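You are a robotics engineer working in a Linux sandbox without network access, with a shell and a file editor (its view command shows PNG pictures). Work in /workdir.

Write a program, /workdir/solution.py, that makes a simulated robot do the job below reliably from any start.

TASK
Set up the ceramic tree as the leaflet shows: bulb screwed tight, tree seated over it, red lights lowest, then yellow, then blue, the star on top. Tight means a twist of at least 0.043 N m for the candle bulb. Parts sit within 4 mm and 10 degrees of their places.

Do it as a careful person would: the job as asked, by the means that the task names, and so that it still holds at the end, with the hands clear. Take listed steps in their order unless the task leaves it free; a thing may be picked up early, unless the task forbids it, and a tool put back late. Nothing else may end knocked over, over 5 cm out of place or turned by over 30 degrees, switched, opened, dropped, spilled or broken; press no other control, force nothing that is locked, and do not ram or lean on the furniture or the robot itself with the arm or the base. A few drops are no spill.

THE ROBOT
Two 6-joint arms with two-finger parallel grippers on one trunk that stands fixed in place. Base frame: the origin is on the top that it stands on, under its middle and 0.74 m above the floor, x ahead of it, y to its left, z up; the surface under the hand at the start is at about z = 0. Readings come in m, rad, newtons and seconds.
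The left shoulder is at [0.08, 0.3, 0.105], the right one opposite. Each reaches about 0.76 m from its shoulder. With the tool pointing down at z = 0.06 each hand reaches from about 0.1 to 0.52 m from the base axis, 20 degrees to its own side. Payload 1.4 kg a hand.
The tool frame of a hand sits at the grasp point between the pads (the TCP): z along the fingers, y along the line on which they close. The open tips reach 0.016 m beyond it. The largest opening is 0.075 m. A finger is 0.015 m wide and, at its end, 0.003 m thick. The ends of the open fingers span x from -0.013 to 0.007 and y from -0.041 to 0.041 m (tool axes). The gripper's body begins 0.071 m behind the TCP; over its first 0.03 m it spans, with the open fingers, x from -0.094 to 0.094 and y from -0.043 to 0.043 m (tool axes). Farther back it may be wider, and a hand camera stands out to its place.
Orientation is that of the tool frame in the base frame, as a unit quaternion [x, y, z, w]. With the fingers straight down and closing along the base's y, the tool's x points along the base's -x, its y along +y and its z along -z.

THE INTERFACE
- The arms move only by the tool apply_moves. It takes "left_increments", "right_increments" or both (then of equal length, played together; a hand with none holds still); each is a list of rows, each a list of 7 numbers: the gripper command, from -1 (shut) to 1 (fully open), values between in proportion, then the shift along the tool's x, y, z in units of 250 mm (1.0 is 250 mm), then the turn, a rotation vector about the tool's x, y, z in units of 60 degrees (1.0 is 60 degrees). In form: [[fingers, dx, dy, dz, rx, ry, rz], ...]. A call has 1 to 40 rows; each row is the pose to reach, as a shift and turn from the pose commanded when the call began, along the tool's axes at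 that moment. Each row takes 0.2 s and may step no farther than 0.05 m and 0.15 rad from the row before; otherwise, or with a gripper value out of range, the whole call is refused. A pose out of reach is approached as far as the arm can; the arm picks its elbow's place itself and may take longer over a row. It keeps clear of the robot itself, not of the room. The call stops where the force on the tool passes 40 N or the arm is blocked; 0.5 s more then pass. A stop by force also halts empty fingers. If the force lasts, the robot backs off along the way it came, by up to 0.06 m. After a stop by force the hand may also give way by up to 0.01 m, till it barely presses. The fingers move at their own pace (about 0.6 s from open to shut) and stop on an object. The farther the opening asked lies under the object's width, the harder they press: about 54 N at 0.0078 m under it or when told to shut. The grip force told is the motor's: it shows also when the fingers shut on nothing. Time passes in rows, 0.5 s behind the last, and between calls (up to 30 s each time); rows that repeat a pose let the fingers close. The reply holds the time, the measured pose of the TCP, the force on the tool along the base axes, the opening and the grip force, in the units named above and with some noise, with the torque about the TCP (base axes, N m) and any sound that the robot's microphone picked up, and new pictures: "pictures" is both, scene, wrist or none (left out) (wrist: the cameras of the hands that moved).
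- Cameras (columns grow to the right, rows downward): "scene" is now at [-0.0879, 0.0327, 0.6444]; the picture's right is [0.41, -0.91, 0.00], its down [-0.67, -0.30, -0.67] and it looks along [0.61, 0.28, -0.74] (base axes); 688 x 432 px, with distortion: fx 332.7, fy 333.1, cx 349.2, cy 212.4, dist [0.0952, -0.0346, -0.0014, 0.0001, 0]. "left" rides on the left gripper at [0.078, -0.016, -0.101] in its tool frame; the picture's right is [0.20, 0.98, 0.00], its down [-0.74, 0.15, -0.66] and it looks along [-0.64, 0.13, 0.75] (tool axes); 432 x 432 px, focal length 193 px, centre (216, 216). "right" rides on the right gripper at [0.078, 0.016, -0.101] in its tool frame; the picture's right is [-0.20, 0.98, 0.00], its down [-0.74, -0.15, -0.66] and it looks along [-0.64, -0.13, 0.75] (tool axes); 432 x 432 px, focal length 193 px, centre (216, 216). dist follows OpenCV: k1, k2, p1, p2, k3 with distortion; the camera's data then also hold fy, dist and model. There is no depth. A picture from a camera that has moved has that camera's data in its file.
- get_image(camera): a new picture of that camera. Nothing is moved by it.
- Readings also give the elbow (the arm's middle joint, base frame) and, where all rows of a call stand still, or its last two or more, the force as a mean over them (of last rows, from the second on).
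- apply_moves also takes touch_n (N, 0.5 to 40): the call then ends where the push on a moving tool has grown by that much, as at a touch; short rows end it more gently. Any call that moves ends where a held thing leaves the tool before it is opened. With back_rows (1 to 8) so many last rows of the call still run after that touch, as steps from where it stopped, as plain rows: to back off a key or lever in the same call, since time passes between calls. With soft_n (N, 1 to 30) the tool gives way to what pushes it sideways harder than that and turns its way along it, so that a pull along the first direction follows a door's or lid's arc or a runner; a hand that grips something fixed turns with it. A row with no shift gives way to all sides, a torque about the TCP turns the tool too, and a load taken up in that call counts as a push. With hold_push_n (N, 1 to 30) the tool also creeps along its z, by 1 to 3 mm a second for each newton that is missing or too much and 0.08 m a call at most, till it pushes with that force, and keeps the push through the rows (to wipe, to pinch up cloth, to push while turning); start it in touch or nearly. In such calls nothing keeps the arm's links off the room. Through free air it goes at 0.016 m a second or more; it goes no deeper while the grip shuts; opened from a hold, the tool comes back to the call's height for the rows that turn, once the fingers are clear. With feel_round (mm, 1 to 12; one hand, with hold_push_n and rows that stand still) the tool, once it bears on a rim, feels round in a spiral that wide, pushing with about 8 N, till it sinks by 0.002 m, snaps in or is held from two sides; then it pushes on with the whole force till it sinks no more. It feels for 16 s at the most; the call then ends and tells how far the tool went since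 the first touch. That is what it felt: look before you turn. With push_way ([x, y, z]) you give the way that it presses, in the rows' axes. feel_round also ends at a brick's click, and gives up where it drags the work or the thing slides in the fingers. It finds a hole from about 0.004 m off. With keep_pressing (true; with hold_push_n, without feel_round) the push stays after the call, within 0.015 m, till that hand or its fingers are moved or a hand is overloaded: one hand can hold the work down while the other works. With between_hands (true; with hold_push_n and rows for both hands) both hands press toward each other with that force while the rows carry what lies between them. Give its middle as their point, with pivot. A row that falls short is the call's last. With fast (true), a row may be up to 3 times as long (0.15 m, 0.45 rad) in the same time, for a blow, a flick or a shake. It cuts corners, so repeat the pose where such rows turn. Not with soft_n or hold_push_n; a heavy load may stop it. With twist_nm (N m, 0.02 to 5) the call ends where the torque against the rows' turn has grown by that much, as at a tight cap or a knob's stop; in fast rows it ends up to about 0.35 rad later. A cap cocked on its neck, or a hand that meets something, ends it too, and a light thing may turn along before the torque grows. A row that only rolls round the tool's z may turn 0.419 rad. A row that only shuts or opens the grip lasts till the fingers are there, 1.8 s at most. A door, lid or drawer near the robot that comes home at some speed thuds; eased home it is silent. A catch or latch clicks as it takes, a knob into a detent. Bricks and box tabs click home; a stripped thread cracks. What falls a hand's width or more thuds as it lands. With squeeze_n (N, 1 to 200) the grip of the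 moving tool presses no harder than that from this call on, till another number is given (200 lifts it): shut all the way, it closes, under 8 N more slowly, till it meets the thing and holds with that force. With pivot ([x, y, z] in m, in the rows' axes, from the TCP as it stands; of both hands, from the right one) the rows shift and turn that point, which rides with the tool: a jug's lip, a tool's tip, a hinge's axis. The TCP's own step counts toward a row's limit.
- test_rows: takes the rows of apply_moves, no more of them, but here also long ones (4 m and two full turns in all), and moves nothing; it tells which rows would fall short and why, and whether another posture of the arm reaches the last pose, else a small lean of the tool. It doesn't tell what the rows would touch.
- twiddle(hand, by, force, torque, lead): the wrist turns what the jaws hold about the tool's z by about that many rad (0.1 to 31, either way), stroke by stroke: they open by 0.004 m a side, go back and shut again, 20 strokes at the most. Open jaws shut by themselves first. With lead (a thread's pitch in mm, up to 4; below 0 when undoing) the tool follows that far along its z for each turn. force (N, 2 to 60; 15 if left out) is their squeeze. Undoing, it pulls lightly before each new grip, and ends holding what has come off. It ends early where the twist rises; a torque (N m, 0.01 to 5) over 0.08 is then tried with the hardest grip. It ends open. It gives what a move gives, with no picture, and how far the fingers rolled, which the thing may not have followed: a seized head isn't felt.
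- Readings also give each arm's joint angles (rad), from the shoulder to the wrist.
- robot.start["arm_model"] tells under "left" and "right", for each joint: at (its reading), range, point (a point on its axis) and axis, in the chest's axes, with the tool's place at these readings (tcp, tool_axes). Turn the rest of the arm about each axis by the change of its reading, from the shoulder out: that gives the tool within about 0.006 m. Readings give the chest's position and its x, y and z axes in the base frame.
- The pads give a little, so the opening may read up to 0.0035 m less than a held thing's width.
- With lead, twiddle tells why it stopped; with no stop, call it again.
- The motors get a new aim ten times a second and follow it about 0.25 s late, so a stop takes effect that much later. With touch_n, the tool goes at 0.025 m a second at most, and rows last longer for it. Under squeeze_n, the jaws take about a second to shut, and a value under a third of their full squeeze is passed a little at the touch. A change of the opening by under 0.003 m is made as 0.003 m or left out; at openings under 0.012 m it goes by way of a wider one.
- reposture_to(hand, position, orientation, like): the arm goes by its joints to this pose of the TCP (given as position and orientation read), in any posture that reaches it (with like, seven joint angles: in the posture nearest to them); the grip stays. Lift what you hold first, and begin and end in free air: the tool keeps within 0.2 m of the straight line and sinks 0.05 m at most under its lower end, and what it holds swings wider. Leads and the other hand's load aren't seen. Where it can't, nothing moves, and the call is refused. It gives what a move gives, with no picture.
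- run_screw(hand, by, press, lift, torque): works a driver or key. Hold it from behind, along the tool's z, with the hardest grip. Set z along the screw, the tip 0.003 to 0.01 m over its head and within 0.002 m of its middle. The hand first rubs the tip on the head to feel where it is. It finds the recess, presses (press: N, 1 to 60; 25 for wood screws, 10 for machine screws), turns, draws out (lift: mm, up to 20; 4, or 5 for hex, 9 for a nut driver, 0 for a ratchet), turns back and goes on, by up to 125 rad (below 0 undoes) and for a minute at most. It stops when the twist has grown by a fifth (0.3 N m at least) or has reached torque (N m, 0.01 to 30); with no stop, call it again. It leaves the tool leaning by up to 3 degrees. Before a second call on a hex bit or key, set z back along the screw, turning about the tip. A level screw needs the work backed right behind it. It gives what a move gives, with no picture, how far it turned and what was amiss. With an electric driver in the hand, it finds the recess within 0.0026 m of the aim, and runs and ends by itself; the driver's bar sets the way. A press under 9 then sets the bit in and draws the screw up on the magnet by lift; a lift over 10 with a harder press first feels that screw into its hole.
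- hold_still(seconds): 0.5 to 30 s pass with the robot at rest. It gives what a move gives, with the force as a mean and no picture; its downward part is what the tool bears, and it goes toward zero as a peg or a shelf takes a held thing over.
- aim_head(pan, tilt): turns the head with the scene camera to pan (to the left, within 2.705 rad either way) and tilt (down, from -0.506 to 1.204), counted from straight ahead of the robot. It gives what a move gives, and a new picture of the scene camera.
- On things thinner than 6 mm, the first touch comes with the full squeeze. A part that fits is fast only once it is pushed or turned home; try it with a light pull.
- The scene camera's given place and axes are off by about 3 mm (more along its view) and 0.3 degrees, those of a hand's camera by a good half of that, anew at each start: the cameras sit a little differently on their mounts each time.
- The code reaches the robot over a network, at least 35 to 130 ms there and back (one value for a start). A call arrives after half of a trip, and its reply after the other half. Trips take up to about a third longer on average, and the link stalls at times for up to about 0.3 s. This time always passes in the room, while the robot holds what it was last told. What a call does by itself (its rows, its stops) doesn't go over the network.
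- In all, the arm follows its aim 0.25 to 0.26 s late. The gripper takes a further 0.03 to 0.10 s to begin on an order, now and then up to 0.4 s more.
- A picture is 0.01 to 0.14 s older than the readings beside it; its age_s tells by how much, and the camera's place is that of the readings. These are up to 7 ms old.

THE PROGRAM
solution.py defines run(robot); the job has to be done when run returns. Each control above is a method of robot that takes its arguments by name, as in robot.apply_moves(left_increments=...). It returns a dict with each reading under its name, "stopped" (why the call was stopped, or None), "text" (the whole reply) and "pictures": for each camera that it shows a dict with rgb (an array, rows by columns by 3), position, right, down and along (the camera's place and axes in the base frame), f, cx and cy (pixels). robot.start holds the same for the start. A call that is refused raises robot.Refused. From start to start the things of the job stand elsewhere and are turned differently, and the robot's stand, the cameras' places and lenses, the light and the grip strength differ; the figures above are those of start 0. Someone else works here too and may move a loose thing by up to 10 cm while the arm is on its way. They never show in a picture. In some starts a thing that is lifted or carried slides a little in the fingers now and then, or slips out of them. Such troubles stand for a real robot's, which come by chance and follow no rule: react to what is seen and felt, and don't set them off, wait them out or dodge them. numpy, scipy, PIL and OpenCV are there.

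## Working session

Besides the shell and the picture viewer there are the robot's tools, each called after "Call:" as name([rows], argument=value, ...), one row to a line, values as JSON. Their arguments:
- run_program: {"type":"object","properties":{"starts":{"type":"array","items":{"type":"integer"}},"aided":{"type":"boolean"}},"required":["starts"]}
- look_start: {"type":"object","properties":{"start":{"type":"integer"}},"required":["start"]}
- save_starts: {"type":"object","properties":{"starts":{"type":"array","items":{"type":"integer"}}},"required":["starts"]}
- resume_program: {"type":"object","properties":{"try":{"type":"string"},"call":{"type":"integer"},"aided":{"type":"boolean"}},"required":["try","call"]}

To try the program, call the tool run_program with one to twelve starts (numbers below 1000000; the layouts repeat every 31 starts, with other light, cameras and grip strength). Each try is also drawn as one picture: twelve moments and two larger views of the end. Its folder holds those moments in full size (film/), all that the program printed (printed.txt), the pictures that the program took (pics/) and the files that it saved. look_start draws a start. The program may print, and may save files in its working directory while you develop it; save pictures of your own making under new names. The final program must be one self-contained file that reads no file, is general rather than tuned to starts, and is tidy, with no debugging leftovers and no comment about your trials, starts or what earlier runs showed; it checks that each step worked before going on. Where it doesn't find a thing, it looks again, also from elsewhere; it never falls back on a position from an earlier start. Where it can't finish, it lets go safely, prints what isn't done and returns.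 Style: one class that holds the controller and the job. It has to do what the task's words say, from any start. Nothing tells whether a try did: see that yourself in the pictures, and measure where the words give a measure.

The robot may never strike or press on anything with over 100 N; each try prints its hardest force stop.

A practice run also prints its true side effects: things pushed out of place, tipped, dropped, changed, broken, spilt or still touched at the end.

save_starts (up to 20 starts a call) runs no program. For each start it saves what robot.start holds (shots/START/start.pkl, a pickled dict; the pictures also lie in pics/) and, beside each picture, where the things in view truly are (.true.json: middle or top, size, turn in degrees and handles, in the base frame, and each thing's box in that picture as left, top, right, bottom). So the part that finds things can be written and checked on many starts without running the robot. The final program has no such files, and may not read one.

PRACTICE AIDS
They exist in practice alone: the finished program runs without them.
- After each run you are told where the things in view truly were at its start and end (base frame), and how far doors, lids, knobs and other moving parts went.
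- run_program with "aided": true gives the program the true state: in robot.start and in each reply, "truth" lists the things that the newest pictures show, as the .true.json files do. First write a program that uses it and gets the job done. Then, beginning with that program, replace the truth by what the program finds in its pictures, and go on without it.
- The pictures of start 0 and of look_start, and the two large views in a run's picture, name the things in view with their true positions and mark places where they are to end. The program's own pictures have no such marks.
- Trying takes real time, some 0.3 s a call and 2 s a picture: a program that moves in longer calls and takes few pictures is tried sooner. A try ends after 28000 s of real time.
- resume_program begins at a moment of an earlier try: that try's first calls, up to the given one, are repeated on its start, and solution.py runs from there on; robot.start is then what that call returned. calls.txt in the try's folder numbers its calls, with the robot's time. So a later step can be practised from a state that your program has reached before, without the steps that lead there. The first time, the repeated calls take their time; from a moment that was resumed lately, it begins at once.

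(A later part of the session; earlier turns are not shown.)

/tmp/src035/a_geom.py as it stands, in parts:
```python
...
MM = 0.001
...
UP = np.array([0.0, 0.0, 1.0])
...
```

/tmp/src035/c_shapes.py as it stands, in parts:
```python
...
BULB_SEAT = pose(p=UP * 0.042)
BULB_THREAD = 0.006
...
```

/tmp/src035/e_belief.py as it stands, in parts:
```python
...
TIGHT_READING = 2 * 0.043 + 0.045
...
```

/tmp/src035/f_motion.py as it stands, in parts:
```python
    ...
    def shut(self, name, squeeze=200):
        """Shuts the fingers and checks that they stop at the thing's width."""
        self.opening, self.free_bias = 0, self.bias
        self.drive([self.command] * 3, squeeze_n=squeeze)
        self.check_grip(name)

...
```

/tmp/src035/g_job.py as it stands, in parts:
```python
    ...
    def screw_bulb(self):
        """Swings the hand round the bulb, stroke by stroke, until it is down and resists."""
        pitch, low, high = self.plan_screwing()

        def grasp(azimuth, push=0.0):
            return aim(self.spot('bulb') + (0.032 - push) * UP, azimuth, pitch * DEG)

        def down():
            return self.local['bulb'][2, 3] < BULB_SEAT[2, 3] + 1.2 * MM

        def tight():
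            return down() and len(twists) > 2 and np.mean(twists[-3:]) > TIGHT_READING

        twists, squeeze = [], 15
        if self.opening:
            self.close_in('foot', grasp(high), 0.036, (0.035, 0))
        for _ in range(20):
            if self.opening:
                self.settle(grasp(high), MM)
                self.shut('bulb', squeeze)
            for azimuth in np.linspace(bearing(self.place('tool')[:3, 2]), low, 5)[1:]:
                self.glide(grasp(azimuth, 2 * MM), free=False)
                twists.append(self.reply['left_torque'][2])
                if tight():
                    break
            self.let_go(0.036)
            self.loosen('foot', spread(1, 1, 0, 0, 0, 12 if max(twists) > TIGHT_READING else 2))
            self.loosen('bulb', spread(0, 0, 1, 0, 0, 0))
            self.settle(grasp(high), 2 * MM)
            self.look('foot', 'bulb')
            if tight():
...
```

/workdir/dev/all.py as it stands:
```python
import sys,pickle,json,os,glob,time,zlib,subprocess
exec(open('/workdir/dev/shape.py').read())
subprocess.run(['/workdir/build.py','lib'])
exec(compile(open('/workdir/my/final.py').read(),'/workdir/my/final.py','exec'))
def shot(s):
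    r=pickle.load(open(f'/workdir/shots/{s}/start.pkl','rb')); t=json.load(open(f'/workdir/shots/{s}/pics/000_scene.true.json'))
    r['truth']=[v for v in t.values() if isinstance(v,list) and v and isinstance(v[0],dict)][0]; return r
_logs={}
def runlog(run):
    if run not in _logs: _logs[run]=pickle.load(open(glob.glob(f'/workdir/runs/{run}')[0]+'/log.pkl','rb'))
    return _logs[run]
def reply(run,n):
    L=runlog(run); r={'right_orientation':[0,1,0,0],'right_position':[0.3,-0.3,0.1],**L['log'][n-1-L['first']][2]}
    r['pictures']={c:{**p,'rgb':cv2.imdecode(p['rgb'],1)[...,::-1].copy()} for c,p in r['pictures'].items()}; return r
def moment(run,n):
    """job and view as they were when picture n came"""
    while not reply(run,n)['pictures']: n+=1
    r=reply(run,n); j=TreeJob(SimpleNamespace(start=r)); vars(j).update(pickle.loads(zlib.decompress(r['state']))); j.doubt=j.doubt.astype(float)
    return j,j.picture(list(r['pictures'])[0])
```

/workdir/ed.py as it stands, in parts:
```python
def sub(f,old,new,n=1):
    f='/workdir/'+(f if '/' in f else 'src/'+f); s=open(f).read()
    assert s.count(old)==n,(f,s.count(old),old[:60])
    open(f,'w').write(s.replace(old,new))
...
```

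```bash
cd /workdir; cat src/e_belief.py; cat dev/wrap.py; cat dev/fn.sh; cat dev/mock.py; cat dev/mk.sh
```

```text
# ---------------------------------------------------------------- the job

PARTS = {GLASS: ['bulb'], ORANGE: ['star'],
         **{colour: [f'{word} light {i}' for i in (1, 2, 3, 4)]
            for colour, word in ((RED, 'red'), (YELLOW, 'yellow'), (BLUE, 'blue'))}}
ORDER = ['bulb', 'tree', *PARTS[RED], *PARTS[YELLOW], *PARTS[BLUE], 'star']
HOLES = {name: pose(p=np.array([*hole, 4 if colour == GLASS else 6]) * MM)
         for colour, names in PARTS.items() for name, hole in zip(names, BOARD_HOLES[colour])}
KIND = {'leaflet': 'leaflet', 'board': 'board', 'foot': 'foot', 'tree': 'tree',
        **{name: colour for colour, names in PARTS.items() for name in names}}
MARKS = {'leaflet': [(96, -73, 41, 28, GREEN), (-107, -76, 36, 17, GREEN), (46, 13, 190, 15, GREEN),
                     (-57, -37, 103, 20, GREEN), (146, 10, 185, 18, GREEN),
                     *[(x, -85, 20, 24, WHITE) for x in (-185, 0, 185)]],
         'board': [(x, y, 27, 6, colour) for colour in CUPS for x, y in BOARD_HOLES[colour]]
         + [(80, -30, 32, 11, WHITE), (80, 35, 42, 10, ORANGE)],
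         'foot': [(0, 0, 20, 60, WHITE)] * 2 + [(0, 0, 48, 10, DARK)],
         'tree': [(0, 0, z, r, GREEN) for z, r in ((20, 55), (70, 42), (115, 28), (170, 12))]}
# How much of its outline has to show for a thing to count as seen, and as seen beyond doubt.
LEAST_SHARE = {'leaflet': 0.28, 'board': 0.34, 'foot': 0.48, 'tree': 0.4, GLASS: 0.42, ORANGE: 0.34,
               **dict.fromkeys(CUPS, 0.34)}
SURE_SHARE = 0.53

# The chain of frames from the table to the hand's camera, and how far each may be off.
ARM = {'base': spread(6, 6, 6, 1.2, 1.2, 0.7), 0: spread(0.5, 0.5, 0.5, 0.5, 0.5, 0.7),
       1: spread(1, 1, 1, 0.3, 0.7, 0.3), 2: spread(1, 1, 1, 0.3, 0.7, 0.3),
       3: spread(1, 1, 1, 0.3, 2.5, 0.3), 4: spread(0.7, 0.7, 0.7, 0.3, 0.3, 2),
       5: spread(0.7, 0.7, 0.7, 0.5, 0.5, 2), 'play': spread(0.8, 0.8, 0.8, 0.25, 0.25, 0.25),
       'tool': spread(0, 0, 0, 0, 0, 0), 'left': spread(1.5, 1.5, 1.7, 0.2, 0.2, 0.2)}
SLOT = {name: slice(6 * i, 6 * i + 6) for i, name in enumerate([*ARM, 'scene', *KIND])}
ON_TABLE = spread(10, 10, 0.3, 0.2, 0.2, 6)
PROPPED_UP = spread(0, 0, 8, 2, 2, 0)
PUSHED = spread(40, 40, 0, 0, 0, 12)
IN_HOLE = spread(0.2, 0.2, 0.3, 0.5, 0.5, 2)
LEANING = spread(1.5, 1.5, 2.5, 15, 15, 0)
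SLID = spread(4, 1, 4, 4, 12, 4)

PARKED = solve(aim((0.27, 0.28, 0.2), -35 * DEG, 65 * DEG))
RIGHT_TUCKED = aim((0.27, -0.33, 0.19), 0, 65 * DEG)
WORKPLACE = np.array([0.5, 0.13, 0.03])
LEAFLET_ASIDE = -0.19
TABLE_LEFT = 0.28
TREE_WEIGHT = 4.5
MOST_SETBACKS = 6
# Twice the twist that is asked for, on top of what the joints' friction shows in the reading.
TIGHT_READING = 2 * 0.043 + 0.045
GRIP_WIDTH = {'foot': 0.021, 'tree': 0.022, 'cup': 0.015, GLASS: 0.021, ORANGE: 0.007,
              **dict.fromkeys(CUPS, 0.0115)}
OPENING = {GLASS: 0.038, ORANGE: 0.04, **dict.fromkeys(CUPS, 0.024)}


class TreeJob:
    """The controller of the arms and the job that they do."""

    def __init__(self, robot):
        self.robot = robot
        self.read(robot.start)
        self.command, self.right_command = self.q, right_pose(self.reply)
        self.bias = self.free_bias = np.zeros(6)
        self.load = np.zeros(3)
        self.opening = FULL_OPENING
        self.parent = {**dict(zip(ARM, [None, *ARM])), 'scene': None}
        self.local = {name: np.eye(4) for name in SLOT}
        self.doubt = np.zeros((6 * len(SLOT), 6 * len(SLOT)))
        for name, doubt in {**ARM, 'scene': spread(3, 3, 5, 0.3, 0.3, 0.3)}.items():
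            self.loosen(name, doubt)
        self.head = np.eye(4)
        self.seats, self.homes, self.inspected = {}, {}, False
        self.setbacks, self.chance = 0, np.random.default_rng(0)

    # ------------------------------------------------------------ where things are

    def read(self, reply):
        """Takes in a reply, refining its rounded joint angles by the TCP's position."""
        q = np.delete(reply['left_joint angles'], 2)
        J, miss = jacobian(q), reply['left_position'] - forward(q)[:3, 3]
        self.q = q + J.T @ np.linalg.solve(J @ J.T + 0.05 * np.eye(3), miss)
        self.reply = reply

    def call(self, control, **arguments):
        try:
            self.read(getattr(self.robot, control)(**arguments))
        except self.robot.Refused as refusal:
            raise RuntimeError(f'the robot refuses: {refusal}') from refusal

    def chain(self, name, q=None):
        """The pose of each frame on the way from the table to the named one."""
        steps = {'scene': self.head}
        names = [name]
        while self.parent[names[0]] is not None:
            names.insert(0, self.parent[names[0]])
        if names[0] == 'base':
            steps = dict(zip([*range(6), 'tool'], link_steps(self.q if q is None else q)))
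        moves = [steps[n] @ self.local[n] if n in steps else self.local[n] for n in names]
        return dict(zip(names, itertools.accumulate(moves, np.matmul)))

    def place(self, name, q=None):
        return self.chain(name, q)[name]

    def spot(self, name):
        return self.place(name)[:3, 3]

    def things(self):
        return [name for name in KIND if name in self.parent]

    def riders(self, host):
        return [name for name in self.things() if self.parent[name] == host]

    def slopes(self, name, reference):
        """How the errors of all frames show in the pose of one frame as seen from another."""
        slopes, back = np.zeros((6, len(self.doubt))), inv(self.place(name))
        for end, sign in ((name, 1), (reference, -1)):
            for link, T in ({} if end is None else self.chain(end)).items():
                slopes[:, SLOT[link]] += sign * adjoint(back @ T)
        return slopes

    def loosen(self, name, doubt):
        self.doubt[SLOT[name], SLOT[name]] += doubt

    def in_grip(self, name, doubt):
        """A doubt given about the TCP in the tool's axes, as a doubt of the gripped thing."""
        carry = adjoint(inv(self.place(name)) @ self.place('tool'))
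        return carry @ doubt @ carry.T

    def assume(self, name, host, T, doubt):
        """Takes a thing to be at a pose on its host, whatever was known of it."""
        self.parent[name], self.local[name] = host, T
        self.doubt[SLOT[name]] = self.doubt[:, SLOT[name]] = 0
        self.loosen(name, doubt)

    def attach(self, name, host):
        """From now on the thing moves with this host."""
        change = np.eye(len(self.doubt))
        change[SLOT[name]] = self.slopes(name, host)
        self.doubt = change @ self.doubt @ change.T
        T = self.place(name)
        self.parent[name], self.local[name] = host, T if host is None else inv(self.place(host)) @ T

    def renew_play(self, share):
        """The play in the arm's joints takes a new value as they move."""
        kept = 1 - share
        self.local['play'] = twist(between(np.eye(4), self.local['play']) * kept)
        self.doubt[SLOT['play']] *= kept
        self.doubt[:, SLOT['play']] *= kept
        self.loosen('play', ARM['play'] * (1 - kept ** 2))

    def picture(self, camera):
        if camera not in self.reply['pictures']:
            self.drive([], pictures='scene' if camera == 'scene' else 'wrist')
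        view = make_view(self.reply['pictures'].pop(camera))
        view.camera = camera
        if camera == 'scene':
            self.head = view.told
        self.renew_play(0.04)
        return view

    def mesh(self, names, frame):
        back = inv(self.place(frame))
        return joined([placed(MESHES[KIND[name]], back @ self.place(name)) for name in names])

    def cover(self, view, hidden):
        """The depth in the picture of the robot and of all things but the given ones."""
        back = inv(self.place(view.camera))
        tool = back @ self.place('tool')
        meshes = [placed(hand_mesh(self.reply['left_grip_width']), tool)]
        if view.camera == 'scene':
            meshes.append(placed(arm_mesh(self.q), tool @ inv(forward(self.q))))
        meshes += [self.mesh([name], view.camera) for name in self.things() if name not in hidden]
        return cv2.erode(render(view, joined(meshes))[0], np.ones((5, 5))) + 4 * MM

    def sight(self, view, name, slack=0):
        """Fits a thing, with the parts on it, to a picture; None if too little of it is in sight.

        slack adds to the doubt about the thing's place. After a setback, a fainter fit will do
        if it lies just where the thing is expected.
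        """
        own = [name] + [part for part in self.riders(name) if part in HOLES]
        expected = inv(self.place(view.camera)) @ self.place(name)
        slopes = self.slopes(name, view.camera)
        doubt = slopes @ self.doubt @ slopes.T + slack + fit_error(view, expected, name in HOLES)
        found = match(view, self.mesh(own, name), expected, doubt, self.cover(view, own))
        if found is None or found.count < (20 if name in HOLES else 60):
            return None
        found.name, found.slack, found.slopes, found.prior = name, slack, slopes, doubt
        found.change = between(expected, found.pose)
        lenience = 0.8 if self.setbacks and found.surprise < 2 and not np.any(slack) else 1
        found.good = found.share > LEAST_SHARE[KIND[name]] * lenience and found.surprise < 6
        return found

    def believe(self, found):
        """The Kalman filter's update with a fit."""
        self.loosen(found.name, found.slack)
        gain = self.doubt @ found.slopes.T @ np.linalg.inv(found.prior)
        for name, slot in SLOT.items():
            self.local[name] = self.local[name] @ twist(gain[slot] @ found.change)
        self.doubt -= gain @ (found.prior - found.doubt) @ gain.T
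        self.doubt = (self.doubt + self.doubt.T) / 2

    def see(self, view, name):
        """Looks for a thing where it should be, then around there.

        Gives True if it is found, False if it is missing and None if its place is out of sight.
        """
        found = self.sight(view, name)
        if found is None:
            return None
        strained = not found.good or found.surprise > 4
        slacks = {None: PUSHED, 'tool': self.in_grip(name, SLID)}
        if KIND[name] in CUPS:
            slacks['board'] = LEANING
        if (strained or found.share < SURE_SHARE) and self.parent[name] in slacks:
            wider = self.sight(view, name, slacks[self.parent[name]])
            if wider and wider.good and wider.share > found.share + (-0.05 if strained else 0.08):
                found = wider
        if found.good:
            self.believe(found)
        return bool(found.good)

    def glance(self, *names, camera='left'):
        """Takes a picture and learns what it shows of these things."""
        view = self.picture(camera)
        return [self.see(view, name) for name in names]

    def look(self, *names, also=()):
        """Takes a picture with the hand's camera, in which the named things have to show."""
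        for name, seen in zip(names, self.glance(*names, *also)):
            if not seen:
                raise RuntimeError(f'the {name} is not seen where it should be')

    def shows(self, view, name):
        """Whether a part's colour shows at its place in a picture; None if that is hidden."""
        mask = render(view, self.mesh([name], view.camera))[0] + 5 * MM < self.cover(view, [name])
        least = 0.07 if name == 'star' else 0.15
        return bool(view.suits[mask, KIND[name]].mean() > least) if mask.sum() > 20 else None

    def find_camera(self):
        """Learns how the hand's camera sits from the open fingers in its picture."""
        view = self.picture('left')
        fingers = finger_mesh(self.reply['left_grip_width'])
        tool = inv(view.told) @ forward(self.q)
        found = fit(view, fingers, tool, ARM['left'], reaches=(8, 4, 2, 2))
        carry = adjoint(found.pose)
        self.assume('left', 'tool', inv(found.pose),
                    carry @ (found.doubt + spread(0.3, 0.2, 0.4, 0, 0, 0)) @ carry.T)

    def footing(self, name):
        """The pose, over its place on the table, of a thing that stands there."""
        return TREE_SEAT if name == 'tree' and name in self.seats else np.eye(4)

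    def seek(self, view, name):
        """Searches the whole picture for a thing on the table; True if it is found."""
        known = self.sight(view, name) if name in self.parent else None
        if known and known.good and known.share > SURE_SHARE:
            return self.see(view, name)
        yaws, doubt = np.arange(0, 360, 4) * DEG, ON_TABLE
        if name in ('foot', 'tree'):
            yaws, doubt = [yaw_of(self.local[name])], ON_TABLE + spread(0, 0, 0, 0, 0, 40)
        elif name == 'leaflet':
            doubt = ON_TABLE + PROPPED_UP
        before = self.parent.copy(), self.local.copy(), self.doubt.copy()
        if name not in self.parent and name == 'board':
            for part, hole in HOLES.items():
                self.assume(part, 'board', hole, IN_HOLE)
        fits, footing = [], self.footing(name)
        for T in search(view, inv(footing) @ self.place(view.camera), MARKS[name], yaws, 4):
            self.assume(name, None, footing @ T, doubt)
            found = self.sight(view, name)
            if found and found.good and found.share > LEAST_SHARE[name] + 0.1:
                fits.append((found, footing @ T))
        if not fits:
            self.parent, self.local, self.doubt = before
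            return bool(known and self.see(view, name))
        found, self.local[name] = max(fits, key=lambda pair: pair[0].share)
        self.believe(found)
        return True

    def survey(self):
        """Parks the arm and finds the board, the foot and the tree with both cameras."""
        self.travel(PARKED)
        names = wanted = [n for n in ('board', 'foot', 'tree') if self.parent.get(n) is None]
        for pan, tilt in ((0.1, 0.8), (-0.15, 0.7), (0.3, 0.9)):
            self.call('aim_head', pan=pan, tilt=tilt)
            view = self.picture('scene')
            self.seek(view, 'leaflet')
            wanted = [name for name in wanted if not self.seek(view, name)]
            if not wanted:
                break
        view = self.picture('left')
        for name in names:
            if name not in wanted:
                found = self.sight(view, name)
                if found and found.good:
                    self.believe(found)
        wanted = [name for name in wanted if not self.seek(view, name)]
        if wanted and not self.barred():
            raise RuntimeError(f'the {wanted[0]} is not found')



# ================= development wrapper =================
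import pickle, traceback, base64, zlib, time
TRUE_NAME={'foot':'tree foot','tree':'glazed tree','bulb':'candle bulb','star':'tree star','board':'peg light board','leaflet':'tree leaflet'}
class Dev(TreeJob):
    def __init__(s,robot):
        s._log=[]; s._n=0; s._lines=[]; s._snaps={}; s._pics=0; s._sights=[]; s._brief=[]
        super().__init__(robot)
    def note(s,*a,brief=False):
        line='%d '%s._n+' '.join(str(x) for x in a); s._lines.append(line)
        if brief: s._brief.append(line)
    def state(s): return pickle.dumps({k:v for k,v in vars(s).items() if k[0]!='_' and k not in('robot','reply')})
    def call(s,control,**k):
        s._n+=1
        super().call(control,**k)
        r={a:b for a,b in s.reply.items() if not a.startswith(('right','chest')) and a not in('pictures','text')}
        extra=[l for l in s.reply['text'].split('\n') if l and not l.startswith(('left','right','chest','head','time','truth','stops so'))]
        if extra and control!='get_image' and control!='aim_head': s.note('TEXT',extra,brief=True)
        r['pictures']={c:{**p,'rgb':cv2.imencode('.jpg',np.ascontiguousarray(p['rgb'][...,::-1]),[cv2.IMWRITE_JPEG_QUALITY,96,cv2.IMWRITE_JPEG_SAMPLING_FACTOR,cv2.IMWRITE_JPEG_SAMPLING_FACTOR_444])[1]} for c,p in s.reply.get('pictures',{}).items()}
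        s._pics+=len(r['pictures'])
        r['q']=s.q
        if r['pictures']:
            d=pickle.loads(s.state()); d['doubt']=d['doubt'].astype(np.float32); r['state']=zlib.compress(pickle.dumps(d),1)
        s._log.append((control,{a:b for a,b in k.items() if a!='left_increments'},r))
    def follow(s,path,free=True):
        q0=s.q; out=super().follow(path,free); s._log[-1][2].update(goal=path[-1],command=s.command,free=free)
        s.note('  move',len(path),'by',np.round((forward(path[-1])-forward(q0))[:3,3]*1000,1),'err',np.round((forward(path[-1])-forward(s.q))[:3,3]*1000,1),'bias',np.round(s.bias*1000).astype(int),'' if free else s.reply['left_torque']); return out
    def true(s,name):
        T=s.place(name); m=MESHES[KIND[name]].points; c=apply(T,[0,0,{'tree':0.0936,'foot':0.027,'board':0.008,'bulb':0.0247,'star':0.029,'leaflet':0.133}.get(name,0.0165)])
        ts=[t for t in s.reply.get('truth',[]) if t['name']==TRUE_NAME.get(name,'peg light')]
        if not ts: return None
        t=min(ts,key=lambda t:np.linalg.norm(t['centre']-c))
        return np.round((c-t['centre'])*1000,1),round(wrap(yaw_of(T)/DEG-t['yaw'],90)),round(tilt_of(T)/DEG,1),t['tilt']
    def short(s):
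        s._short=1; s.work()
    def screw_bulb(s):
        if not hasattr(s,'_short'): return TreeJob.screw_bulb(s)
        s.let_go(0.036); s.back_off(0.06); s.seats['bulb']=BULB_SEAT
    def undone(s):
        return [] if hasattr(s,'_short') and len(s.seats)>2 else super().undone()
    def shows(s,view,name):
        mask = render(view, s.mesh([name], view.camera))[0] + 5 * MM < s.cover(view, [name])
        s.note(' shows',view.camera,name,mask.sum(),'%.2f'%(view.suits[mask, KIND[name]].sum()/max(1,mask.sum()))); return super().shows(view,name)
    def finish(s):
        s._skip=1; s.work()
    def survey(s):
        if not vars(s).pop('_skip',0): TreeJob.survey(s)
    def sight(s,view,name,slack=0):
        f=super().sight(view,name,slack)
        if not f: s.note(' sight',view.camera,name,'none')
        elif not f.good: s.note(' sight',view.camera,name,'BAD sh %.2f n %d sur %.1f'%(f.share,f.count,f.surprise),'slack'*bool(np.any(slack)),np.round(f.change/np.repeat([MM,DEG],3),1))
        return f
    def believe(s,f):
        super().believe(f)
        if hasattr(f,'share'): s.note(' saw',f.name,'sh %.2f n %d sur %.1f'%(f.share,f.count,f.surprise),'SLACK'*bool(np.any(f.slack)),np.round(f.change/np.repeat([MM,DEG],3),1),'at',np.round(s.spot(f.name)*1000,1),'yaw%d'%(yaw_of(s.place(f.name))/DEG) if f.name=='leaflet' else '','err',*(s.true(f.name) or ()))
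def traced(name):
    g=getattr(Dev,name)
    def f(s,*a,**k):
        if name in STEPS: s._snaps.setdefault(s._n,s.state())
        s.note('>',name,*[x for x in a if isinstance(x,(str,int))],'t=%.0f'%s.reply['time'])
        try: return g(s,*a,**k)
        except RuntimeError as e:
            if not hasattr(e,'told'): e.told=1; s.note('SETBACK',name,e); print(s._n,name,end=' ')
            raise
    setattr(Dev,name,f)
STEPS=[n for n in 'fetch_foot fetch_tree set_bulb screw_bulb seat_tree set_light turn_tree set_star recover wind_up retrieve inspect clear_leaflet return_leaflet make_way straighten'.split() if hasattr(TreeJob,n)]
for _n in STEPS+[n for n in 'survey close_in shut let_go drag pick insert travel put_back'.split() if hasattr(TreeJob,n)]: traced(_n)
def run(robot):
    np.set_printoptions(precision=2,suppress=True,linewidth=200)
    s=Dev(robot); t0=time.process_time()
    try:
        if STATE: vars(s).update(pickle.loads(zlib.decompress(base64.b64decode(STATE)))); s._n=FIRST; s.read(robot.start)
        else: s.find_camera()
        exec(SCRIPT,{**globals(),"s":s})
    except Exception: s.note(traceback.format_exc()[-700:],brief=True)
    pickle.dump(dict(log=s._log,snaps=s._snaps,first=FIRST),open('log.pkl','wb')); open('trace.txt','w').write('\n'.join(s._lines)+'\n')
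    print('\n'.join(l[:300 if i<len(s._brief)-1 else 800] for i,l in enumerate(s._brief))[-1200:]); print('calls',s._n,'pics',s._pics,'cpu %.0f'%(time.process_time()-t0))
trc () 
{ 
    awk -v a=$2 -v b=$3 '$1>=a && $1<=b' runs/$1/trace.txt | sed 's/ \+/ /g; s/bias.*//' | cut -c1-150
}
tilts () { python3 - "$@" <<'P'
import sys
exec(open('/workdir/dev/all.py').read())
R=runlog(sys.argv[1]); last={}
for n,(c,k,r) in enumerate(R['log'],1+R['first']):
    if not int(sys.argv[2])<=n<=int(sys.argv[3]): continue
    o=['%s %s y%d t%d'%(x['name'].split()[-1],[round(1000*v) for v in x['centre']],x['yaw'],x['tilt']) for x in r.get('truth') or [] if x['name'] in('tree leaflet','tree foot','peg light board') or x['tilt']>3]
    o=[x for x in o if x not in last]; last.update(dict.fromkeys(o))
    if o: print(n,*o,sep=' | ')
P
}
exec(open('/workdir/dev/all.py').read())
def layout(s):
    r=shot(s); st=truth(r,'tree star'); b=truth(r,'candle bulb'); y=bearing(st[:3,3]-b[:3,3])-math.pi/2
    return r,{'leaflet':pickle.load(open('/workdir/my/leaf.pkl','rb'))[s],'board':pose(rz(y),(st[:3,3]-rz(y)@[0.08,0.035,0])*[1,1,0]),'foot':truth(r,'tree foot'),'tree':truth(r,'glazed tree')}
class Mock(TreeJob):
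    def __init__(s,start,jig=None):
        r,L=layout(start); super().__init__(SimpleNamespace(start=r)); s.width=0; s.out=[]; s.n=0; s.pics=0; s.strokes=0; s.qs=[]
        if jig: jig(L)
        for k,T in L.items(): s.assume(k,None,T,ON_TABLE)
        for p,h in HOLES.items(): s.assume(p,'board',h,IN_HOLE)
    def follow(s,path,free=True):
        s.q=s.command=path[-1]; s.n+=1; s.qs+=list(path[::3])+[path[-1]]; return 0
    def drive(s,c,**k): s.reply['left_grip_width']=s.opening or s.width; s.n+=1
    def shut(s,name,sq=200):
        s.width=GRIP_WIDTH[KIND.get(name,name)]; super().shut(name,sq); T=s.place('tool')
        if name=='bulb' and s.parent[name]=='foot':
            s.strokes+=1; s.local['bulb']=BULB_SEAT; s.reply['left_torque']=[0,0,0.2*(s.strokes>2)]
        elif name in('foot','tree','cup'): s.out.append('%s(az%d,p%d,e%.2f)'%(name,(bearing(T[:3,2])-outward(T[:3,3]))/DEG,-math.asin(T[2,2])/DEG,s.q[2]))
    def drag(s,name,route):
        a=s.spot(name); super().drag(name,route); s.out.append('r%.3f>%.3f'%(reach_of(a),reach_of(s.spot(name))))
    def picture(s,camera): s.pics+=1; return SimpleNamespace(camera=camera)
    def see(s,view,name): return True
    def undone(s):
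        return [] if 'SHORT' in os.environ and 'tree' in s.seats else super().undone()
    def glide_right(s,T): s.out.append('R%s'%np.round(T[:2,3],3))
    def shows(s,*a): return True
    def sight(s,*a): return None
    def call(s,*a,**k): pass
    def seek(s,*a): return True
    def find_camera(s): pass
    def plan_screwing(s):
        p=super().plan_screwing(); s.out.append('screw%d:%d'%(p[0],(p[2]-p[1])/DEG)); return p
    def plan_light(s,c):
        p=super().plan_light(c); s.out.append('%s%.0f/%d'%(p[1][0],p[0],round(-math.asin(p[2][2,2])/DEG)) if p[0]>0 else ''); return p
    def turn_tree(s,a):
        y=yaw_of(s.place('tree')); super().turn_tree(a); s.out[-1]='T%d'%(wrap(yaw_of(s.place('tree'))-y)/DEG)
    def pick(s,name,g,*a):
        if name=='star': s.out.append('star%d,%d'%(wrap(bearing(g[:3,2])-yaw_of(s.place('star')),math.pi)/DEG,-math.asin(g[2,2])/DEG))
        super().pick(name,g,*a)
if __name__=='__main__':
    for st in map(int,sys.argv[1:]) if len(sys.argv)>1 else [i for i in range(31) if i!=26]:
        m=Mock(st); t=time.time()
        try: m.work()
        except RuntimeError as e: m.out.append('FAIL '+str(e))
        print(st,*(m.out[:m.out.index(next(o for o in m.out if o[:1]=='r' and '/' in o))] if 'star' in m.seats and 'ALL' not in os.environ else m.out),np.round(m.spot('foot')[:2],2),m.n,m.pics,'%.0fs'%(time.time()-t))
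(python3 dev/mock.py 0 1 2 3 4 5 6 7 8 9 10 11 12 13 14 > /tmp/m1 & sleep 2; python3 dev/mock.py 15 16 17 18 20 21 22 23 24 25 57 27 28 29 30 >/tmp/m2; wait) 2>&1 | tail -5; cat /tmp/m1 /tmp/m2 | grep -v "is set up" | uniq | sed 's/ \+/ /g' | cut -c1-200
```

```bash
cd /workdir; cp -r src /tmp/src035; . dev/fn.sh; trc 035_start224 84 116
```

```text
84 move 4 by [-0.7 0.4 -0.9] err [-0. -0.2 1.2] 
85 move 4 by [-0. -0.2 1.2] err [ 0.2 -0.5 3.3] 
86 saw foot sh 0.85 n 465 sur 0.7 [ 0.6 0.1 0.1 -0.1 -0. 0.1] at [394.9 -31.2 -0. ] err
86 saw bulb sh 0.86 n 110 sur 1.0 [-0.1 0. -0.4 0. -0.1 -0. ] at [393.4 -30. 54.6] err
87 move 4 by [ 0.6 -0.2 3.6] err [ 0.1 -0.2 2.2] 
88 move 4 by [ 0.1 -0.2 2.2] err [-0.3 0.3 0.4] 
89 saw foot sh 0.85 n 442 sur 1.6 [ 0.7 0.3 0.4 -0. -0. 0.1] at [395. -31.2 -0. ] err
89 saw bulb sh 0.86 n 111 sur 0.4 [-0.3 0.2 -0.3 0.2 0.2 -0. ] at [394.2 -31.2 57.3] err
90 move 7 by [ 0.4 0.3 -7.9] err [ 0.6 0.7 -3.2] 
91 move 4 by [0. 0. 0.] err [ 1.5 -1.1 2.1] 
92 move 7 by [ 2.1 -0.5 -6.1] err [-0.4 0.9 -5. ] 
93 move 4 by [0. 0. 0.] err [ 0.6 -0. 1.6] 
94 saw foot sh 0.84 n 466 sur 1.8 [-1.1 -0.4 -0.7 0. 0.2 -0. ] at [394.8 -31.2 -0. ] err
94 saw bulb sh 0.84 n 97 sur 0.3 [-0.2 0.1 -0.2 0.2 0.3 0.1] at [395.2 -31.3 48. ] err
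94 > screw_bulb t=166
95 move 8 by [ 0.4 0.8 -2.2] err [-0.2 0.5 -4.2] 
96 move 8 by [ 0.4 1.5 -5.1] err [ 0.3 0.7 -4. ] 
97 move 8 by [ 1.1 1.5 -5.7] err [ 0.8 0.2 -4.3] 
98 move 7 by [ 1.6 0.8 -6.8] err [ 0.5 -0.2 -4.4] 
98 > let_go t=175
99 move 3 by [0. 0. 0.] err [ 0.4 0.5 -1.1] 
101 move 35 by [-0.9 -6.1 -6.1] err [-0.8 0.5 -5.6] 
102 move 4 by [-0.6 0.5 -5.3] err [-0.3 -0.3 -1.9] 
103 saw foot sh 0.66 n 593 sur 1.4 [-2.3 0.6 -0.8 0.2 0.7 -1.4] at [394.6 -31.2 -0.1] err
103 saw bulb sh 0.44 n 110 sur 1.5 [-0.5 -0.4 1. 0.2 1.8 -0.4] at [395.2 -31.3 48.5] err
104 move 4 by [-1.7 -0.9 -2.5] err [-0.9 -0.9 -0.6] 
105 move 4 by [-0.8 -0.9 -0.5] err [0.1 0.4 0.5] 
105 > shut bulb 15 t=192
106 SETBACK shut the bulb is not in the grip
106 > recover t=195
106 > let_go t=195
107 move 3 by [0. 0. 0.] err [ 0.4 0.4 -0.1] 
109 move 12 by [-20.6 -5.1 44.4] err [-1.3 -0.5 4.2] 
110 sight scene tree none
110 sight scene tree none
110 sight scene tree none
110 sight scene tree BAD sh 0.18 n 92 sur 2.1 [ -8. -19.4 0.5 -0. -0. 26.2]
110 sight scene tree BAD sh 0.19 n 256 sur 1.7 [-14. -10. -1.6 -0. 0. -7.7]
110 > survey t=202
110 > travel t=202
111 move 21 by [-101.3 332.7 62.8] err [ 1.1 1. -0.9] 
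112 saw leaflet sh 0.75 n 311 sur 0.1 [ 0.6 -0.3 0.5 0. 0. 0. ] at [ 577.2 -285.2 3.6] yaw-175 err
112 saw board sh 0.85 n 365 sur 0.5 [-1.4 -0.3 -2.2 -0. -0. -0. ] at [343.3 122. 0.1] err
112 saw foot sh 0.83 n 159 sur 1.5 [ 1.4 0.9 1.2 0.1 -0.1 -0. ] at [396.9 -30.8 -0. ] err
112 saw tree sh 0.79 n 271 sur 1.1 [ 4.9 -1. -3.7 -0. 0. 0.1] at [660.1 10.2 -0. ] err
113 saw board sh 0.82 n 527 sur 1.1 [-0.2 -1.6 -1. -0. -0.1 0.3] at [343.7 121.6 0. ] err
113 saw foot sh 0.78 n 171 sur 1.1 [-0.8 2.1 0.7 -0.1 -0. 0.1] at [397. -30.7 -0.1] err
113 saw tree sh 0.72 n 93 sur 1.7 [ 0.5 -1.9 -2.6 -0. 0.3 0.2] at [659.7 10. -0.1] err
113 > screw_bulb t=211
113 > close_in foot t=211
113 > travel foot t=211
114 move 21 by [ 108.3 -329.1 -72.1] err [-0.4 -1.3 -3.3] 
115 move 4 by [ 0.2 -1.7 -2.5] err [ 0. -1.3 -0.2] 
116 saw foot sh 0.73 n 511 sur 0.5 [-0.7 0.2 -0.1 0.1 0.2 -0.2] at [397.2 -30.9 -0.1] err
```

```bash
cd /workdir; . dev/fn.sh; trc 035_start244 40 70
```

```text
40 move 26 by [ 473.4 -168.6 -12.9] err [ 1.7 -1.5 -2.4] 
41 saw tree sh 0.63 n 517 sur 1.4 [ 1.4 3.5 0.6 0.5 -0.2 -0. ] at [830.8 29.5 -0.1] err
42 move 2 by [ 11.1 -11.3 -7.9] err [-0.1 -1.6 -0.4] 
43 saw tree sh 0.58 n 539 sur 1.0 [-0.3 1.2 0.2 0.1 0. -0.1] at [831. 29.5 -0.1] err
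44 move 2 by [ 8.2 -11.4 -5.6] err [ 0.5 -0.4 -0.9] 
45 saw tree sh 0.56 n 565 sur 0.4 [-0.5 0.2 0. 0.1 0. -0. ] at [830.9 29.6 -0.1] err
46 move 2 by [ 7.5 -10. -6.4] err [0.3 0.2 1.2] 
47 saw tree sh 0.55 n 586 sur 0.6 [ 0.1 0.4 0. 0.1 -0.1 0.1] at [830.9 29.5 -0.1] err
48 move 2 by [ 6.1 -9.1 -4.6] err [-0.3 -0. -2.5] 
49 saw tree sh 0.53 n 590 sur 0.5 [ 0.3 0.2 0.1 0.1 -0.1 0.1] at [830.9 29.5 -0.1] err
50 move 4 by [ 0.5 2.7 -0.9] err [-0. 1.8 0.2] 
51 saw tree sh 0.50 n 643 sur 2.7 [ 0.4 1.7 -0. -0.1 -0.1 0.2] at [831.1 29.5 -0.1] err
52 move 6 by [ 11.9 -1.4 -26.7] err [ 0.4 0.4 -3.1] 
53 saw tree sh 0.60 n 673 sur 2.1 [ 0.9 1.5 0. -0.3 -0.2 0.4] at [831.3 29.5 -0.1] err
54 move 6 by [ 8.6 -1.4 -21.2] err [ 0. 0.6 -4.4] 
55 move 4 by [-0.2 0.1 -4.5] err [-0.6 0.2 -4.4] 
56 move 4 by [-0.6 0.2 -4.4] err [-0.6 -0.4 -2.7] 
57 move 4 by [-0.6 -0.4 -2.7] err [-0.2 0.4 -1.9] 
58 move 4 by [-0.2 0.4 -1.9] err [-0. 0.1 -1.6] 
59 move 4 by [-0. 0.1 -1.6] err [-0.2 -0. -1.7] 
60 move 4 by [-0.2 -0. -1.7] err [ 0.4 -0.5 0.3] 
61 saw tree sh 0.51 n 716 sur 3.2 [ 4.2 -0.3 -0.6 0. 0. -0.1] at [831.8 29.3 -0.1] err
62 move 4 by [ 2.7 -0.9 0.1] err [-0.2 -0.3 2.4] 
63 move 4 by [-0.4 -0.4 2.4] err [-0.3 -0.5 1. ] 
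64 saw tree sh 0.53 n 736 sur 0.5 SLACK [ 6.4 -0.8 0.2 0.1 0. -0.2] at [837.9 27. -0.1] err
64 SETBACK close_in a pose is out of reach
64 > recover t=118
65 move 12 by [-19.7 6.9 44.7] err [-0.3 0.1 5.9] 
66 saw tree sh 0.78 n 190 sur 2.0 [ 2.7 2.7 -4.5 0. -0. 0.1] at [837. 27.8 -0.1] err
66 > survey t=122
66 > travel t=122
67 move 29 by [-507.3 204. 38.4] err [-1.3 0.3 -1.3] 
68 saw leaflet sh 0.79 n 288 sur 0.3 [ 1.4 -0.3 1.3 -0. 0. 0. ] at [ 607.8 -245.7 -1.5] yaw174 err
68 saw board sh 0.80 n 346 sur 0.2 [ 0.3 0.1 0.4 -0. -0. -0. ] at [331.3 -0.6 -0. ] err
68 saw foot sh 0.91 n 131 sur 0.2 [-0. -0. -0. -0. -0. -0.1] at [506.8 139.8 0.1] err
68 saw tree sh 0.78 n 270 sur 1.4 [ 4.5 1.2 -4.6 -0. -0. -0.1] at [836.9 27.7 -0.1] err
69 saw board sh 0.84 n 474 sur 0.6 [ 0. -0.8 0.2 0.1 -0. 0.1] at [331.5 -0.7 -0. ] err
69 saw foot sh 0.85 n 122 sur 0.9 [-1.6 0.6 1.4 -0. -0.1 -0.1] at [507. 139.7 0.1] err
69 saw tree sh 0.77 n 171 sur 1.8 [ 3.5 -1.3 -3.3 0.2 0.1 -0.1] at [836.7 27.7 -0.2] err
69 > set_bulb t=132
69 > fetch_foot t=132
69 > fetch_tree t=132
69 SETBACK fetch_tree the tree is still too far away
69 > recover t=132
70 move 12 by [-15.6 14.1 44.7] err [-0.2 -0.5 0.9] 
```

```bash
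cd /workdir; cat > /tmp/e1.py <<'E'
from ed import *
sub('g_job.py','''        def down():
            return self.local['bulb'][2, 3] < BULB_SEAT[2, 3] + 1.2 * MM

        def tight():
            return down() and len(twists) > 2 and np.mean(twists[-3:]) > TIGHT_READING
''','''        def down(rest=1.2 * MM):
            return self.local['bulb'][2, 3] < BULB_SEAT[2, 3] + rest

        def tight():
            return down() and len(twists) > 2 and np.mean(twists[-3:]) > TIGHT_READING
''')
sub('g_job.py','''                self.shut('bulb', squeeze)
            for azimuth''','''                self.shut('bulb', squeeze)
            if not twists or not down(0.75 * BULB_THREAD):
                self.load = -3 * UP
            for azimuth''')
sub('g_job.py','''        """Swings the hand round the bulb, stroke by stroke, until it is down and resists."""''','''        """Swings the hand round the bulb, stroke by stroke, until it is down and resists.

        The first strokes bear down on the bulb, so that its thread takes.
        """''')
sub('e_belief.py',"GLASS: 0.42","GLASS: 0.52")
E
PYTHONPATH=/workdir python3 /tmp/e1.py; cat runs/03[345]*/trace.txt | grep "saw bulb" | awk '{print $5}' | sort -n | uniq -c | head -20; ./build.py dev "s.screw_bulb()" 035_start224 94
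```

```text
      1 0.44
      1 0.72
      1 0.74
      1 0.77
      3 0.78
      3 0.79
      9 0.80
      7 0.81
     13 0.82
     25 0.83
     33 0.84
     52 0.85
     37 0.86
     57 0.87
     74 0.88
     71 0.89
     67 0.90
     61 0.91
     36 0.92
     28 0.93
```

Call:
resume_program(try="035_start224", call=94)

```text
start 224: the program ran to its end; ended at 418 s after 91 calls; force stops 0; side effects: none; picture: runs/037_start224/film.png
truly, at the start (base frame, m): tree foot middle [0.565, -0.011, 0.027], turned -167.0 degrees; glazed tree middle [0.753, -0.024, 0.094], turned -158.0 degrees; peg light middle [0.435, 0.166, 0.022], turned 180.0 degrees; peg light middle [0.395, 0.126, 0.022], turned 180.0 degrees; peg light middle [0.355, 0.086, 0.022], turned 180.0 degrees; peg light middle [0.315, 0.166, 0.022], turned 180.0 degrees; peg light middle [0.435, 0.086, 0.022], turned 180.0 degrees; peg light middle [0.395, 0.166, 0.022], turned 180.0 degrees; peg light middle [0.355, 0.126, 0.022], turned 180.0 degrees; peg light middle [0.315, 0.086, 0.022], turned 180.0 degrees; peg light middle [0.435, 0.126, 0.022], turned 180.0 degrees; peg light middle [0.395, 0.086, 0.022], turned 180.0 degrees; peg light middle [0.355, 0.166, 0.022], turned 180.0 degrees; peg light middle [0.315, 0.126, 0.022], turned 180.0 degrees; tree star middle [0.27, 0.091, 0.035], turned 180.0 degrees; candle bulb middle [0.27, 0.156, 0.029], turned 180.0 degrees
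truly, at the end (base frame, m): tree foot middle [0.403, -0.024, 0.027], turned -169.0 degrees; glazed tree middle [0.666, 0.017, 0.094], turned -158.0 degrees; peg light middle [0.435, 0.166, 0.022], turned 180.0 degrees; peg light middle [0.395, 0.126, 0.022], turned 180.0 degrees; peg light middle [0.354, 0.086, 0.022], turned 180.0 degrees; peg light middle [0.315, 0.166, 0.022], turned 180.0 degrees; peg light middle [0.434, 0.086, 0.022], turned 180.0 degrees; peg light middle [0.395, 0.166, 0.022], turned 180.0 degrees; peg light middle [0.355, 0.126, 0.022], turned 180.0 degrees; peg light middle [0.314, 0.086, 0.022], turned 180.0 degrees; peg light middle [0.435, 0.126, 0.022], turned 180.0 degrees; peg light middle [0.394, 0.086, 0.022], turned 180.0 degrees; peg light middle [0.355, 0.166, 0.022], turned 180.0 degrees; peg light middle [0.315, 0.126, 0.022], turned 180.0 degrees; tree star middle [0.269, 0.091, 0.035], turned 180.0 degrees; candle bulb middle [0.403, -0.024, 0.067], turned -10.0 degrees

calls 185 pics 10 cpu 3
```

```bash
cd /workdir; . dev/fn.sh; trc 037_start224 94 190 | grep -v "move 3 by\|let_go\|move 4 by" | cut -c1-125
```

```text
94 > screw_bulb t=166
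95 move 8 by [ 0.5 0.8 -2.4] err [-0.4 -1.2 0.4] 
96 move 8 by [ 0.3 -0.2 -0.5] err [-0.2 -0.7 0.3] 
97 move 8 by [ 0.6 -0. -1.4] err [-0.2 -0.4 0.5] 
98 move 8 by [ 0.7 0.2 -1.9] err [-0.5 -0.3 0.2] 
101 move 35 by [-2.4 -6.2 -0.3] err [-0.7 -0.4 -5. ] 
103 saw foot sh 0.73 n 595 sur 1.2 [-2.4 1.1 -1.1 0.1 0.5 0.1] at [394.3 -30.9 -0.1] err
103 saw bulb sh 0.79 n 112 sur 1.0 [ 1.2 0.3 -1.3 -0. -1.4 -0.7] at [394.4 -30.7 47.5] err
104 > shut bulb 15 t=190
106 move 11 by [-0.5 1.3 3.1] err [-0.2 -0.5 -0.4] 
107 move 12 by [0.4 1.1 2.3] err [ 0.1 -0.6 -0. ] 
108 move 11 by [ 1.2 1.1 -1.1] err [ 0.2 -0.2 -0. ] 
109 move 11 by [ 1.8 0.8 -4.4] err [ 0.1 0.5 -0.2] 
112 move 35 by [-2.8 -4.7 -1.3] err [-0. 0.4 -1.2] 
113 saw foot sh 0.71 n 604 sur 0.9 [-0.4 0.5 -0.8 0.2 0.1 -1.2] at [394.3 -30.7 -0.1] err
113 saw bulb sh 0.78 n 113 sur 1.1 [ 1.4 0.3 -1.9 0.2 -1.6 0.1] at [394.4 -30.6 46.6] err
114 > shut bulb 15 t=219
116 move 11 by [-0.3 1. 3.8] err [-0. -1.1 -0.4] 
117 move 12 by [0.4 0.6 2.5] err [ 0.5 -0.6 0.7] 
118 move 12 by [ 1.6 1.1 -0.3] err [ 0.3 -0.5 0.8] 
119 move 12 by [ 1.9 0.4 -3.5] err [-0.4 -0.3 0.9] 
122 move 35 by [-3.5 -5.7 0.4] err [-0. -0.3 0.3] 
123 saw foot sh 0.72 n 622 sur 0.5 [-0.3 -0.2 -0.3 0.1 0.1 -0.1] at [394.4 -31. -0.1] err
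123 saw bulb sh 0.85 n 110 sur 1.1 [ 1.4 0.3 -1.4 0.7 -3.4 -0.2] at [394.5 -30.9 46.2] err
124 > shut bulb 15 t=247
126 move 11 by [1.1 1. 3.6] err [ 0.4 -1.6 -1.2] 
127 move 12 by [0.9 0.3 1.6] err [ 0.5 -1.4 -1.1] 
128 move 12 by [ 1.7 0.3 -2.1] err [ 0. -1.8 -0.5] 
129 move 12 by [ 1.7 -0.9 -4.9] err [-0.3 -1.1 -0.7] 
132 move 35 by [-2.9 -6.7 0.8] err [ 0.5 -0.4 -0.1] 
133 saw foot sh 0.73 n 622 sur 0.4 [-0.4 0.2 -0.1 0.1 0.1 -0.2] at [394.4 -31. -0.1] err
133 saw bulb sh 0.83 n 109 sur 1.2 [ 1.5 0.3 -1.6 0.7 -3.4 0.1] at [394.5 -30.9 45.5] err
134 > shut bulb 15 t=276
136 move 11 by [0.5 0.8 3.9] err [-0.3 -1.1 -1.2] 
137 move 12 by [0.2 0.7 1.6] err [-0.2 -1.2 -0.8] 
138 move 11 by [ 0.9 0.4 -1.7] err [-0.5 -1.2 -0.3] 
139 move 11 by [ 1.2 -0.4 -4.7] err [-0.6 -0.8 -0.3] 
142 move 35 by [-3.8 -5.4 -1.6] err [-0.5 -0.2 -0.2] 
143 saw foot sh 0.76 n 621 sur 0.4 [-0.4 0.3 0. 0.1 0.1 0.4] at [394.4 -31. -0.1] err
143 saw bulb sh 0.82 n 109 sur 1.4 [ 1.4 0.3 -2.1 0.5 -2.8 -0. ] at [394.5 -30.8 44.5] err
144 > shut bulb 15 t=304
146 move 11 by [0.1 1.1 3.8] err [-0.8 -1.3 -0.7] 
147 move 11 by [-0.3 0.4 2. ] err [-0.3 -0.7 -0.2] 
148 move 12 by [ 0.8 0.8 -1.2] err [-0.1 -0.9 -0.1] 
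149 move 11 by [ 1.6 -0.2 -4.4] err [-0.1 -0.3 -0. ] 
152 move 35 by [-3.3 -4.3 -1.7] err [-0.1 0.6 0.7] 
153 saw foot sh 0.73 n 621 sur 0.4 [-0.3 -0. -0. 0.1 0.1 0.2] at [394.4 -31. -0.1] err
153 saw bulb sh 0.77 n 106 sur 2.2 [ 3.5 0.8 -1.4 1.3 -5.9 -0.2] at [394.6 -30.9 45.2] err
155 > shut bulb 15 t=334
157 move 11 by [-0.2 0.8 4.5] err [-0.9 -0.7 -0.8] 
158 move 12 by [-0.4 1.1 1.9] err [-0.6 -0.5 -0. ] 
159 move 12 by [ 0.6 1.1 -1. ] err [ 0. -0.3 0.1] 
160 move 12 by [ 1.7 0.5 -4.2] err [-0.1 -0.3 0.1] 
163 move 35 by [-3.1 -5.1 -1.4] err [ 0.3 -0.3 -1.3] 
164 saw foot sh 0.73 n 628 sur 0.4 [-0.3 0.1 -0.1 0. 0. -0.6] at [394.4 -31. -0.1] err
164 saw bulb sh 0.89 n 103 sur 2.1 [ 1.3 0.3 -2.7 0.9 -4.6 -0.1] at [394.5 -30.9 43.5] err
165 > shut bulb 15 t=362
167 move 11 by [-0.2 0.8 3.8] err [-0.8 -1.2 -0.8] 
168 move 11 by [-0.4 0.6 2. ] err [-0.4 -1.1 -0.2] 
169 move 12 by [ 0.8 0.5 -1.1] err [-0.3 -0.8 -0.1] 
170 move 11 by [ 1.4 -0. -4.3] err [-0.3 -0.5 0.1] 
173 move 35 by [-2.9 -5.6 -0.1] err [-0.7 -0.4 0.7] 
174 saw foot sh 0.75 n 625 sur 0.3 [-0.5 -0.2 0.1 -0. 0.1 -0. ] at [394.3 -31.1 -0.1] err
174 saw bulb sh 0.88 n 101 sur 1.5 [ 1.3 0.4 -2.2 0.8 -3.5 -0.1] at [394.4 -30.9 42.3] err
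175 > shut bulb 18 t=390
177 move 11 by [-0.1 1. 3.7] err [-0.9 -1. -1.2] 
178 move 12 by [-0.4 0.9 1.5] err [-3. 2.2 -1.5] 
179 move 12 by [-1.9 3.7 -2.4] err [-1.8 4.2 -1.6] 
182 move 27 by [-3.1 0.3 -6. ] err [ 0.1 -0.6 0.4] 
183 saw foot sh 0.76 n 620 sur 0.4 [-0.4 0.3 -0.2 0.1 0.1 -2.5] at [394.1 -30.9 -0.1] err
183 saw bulb sh 0.88 n 103 sur 0.9 [ 0.8 0.2 -1.4 0.3 -1.4 0.1] at [394.3 -30.9 41.5] err
184 move 13 by [-24.8 -6. 53.2] err [-0.3 -0.3 3.6] 
185 saw foot sh 0.85 n 462 sur 1.0 [ 0.5 -0.5 1. -0. -0.1 -0.1] at [394.3 -30.9 -0.1] err
```

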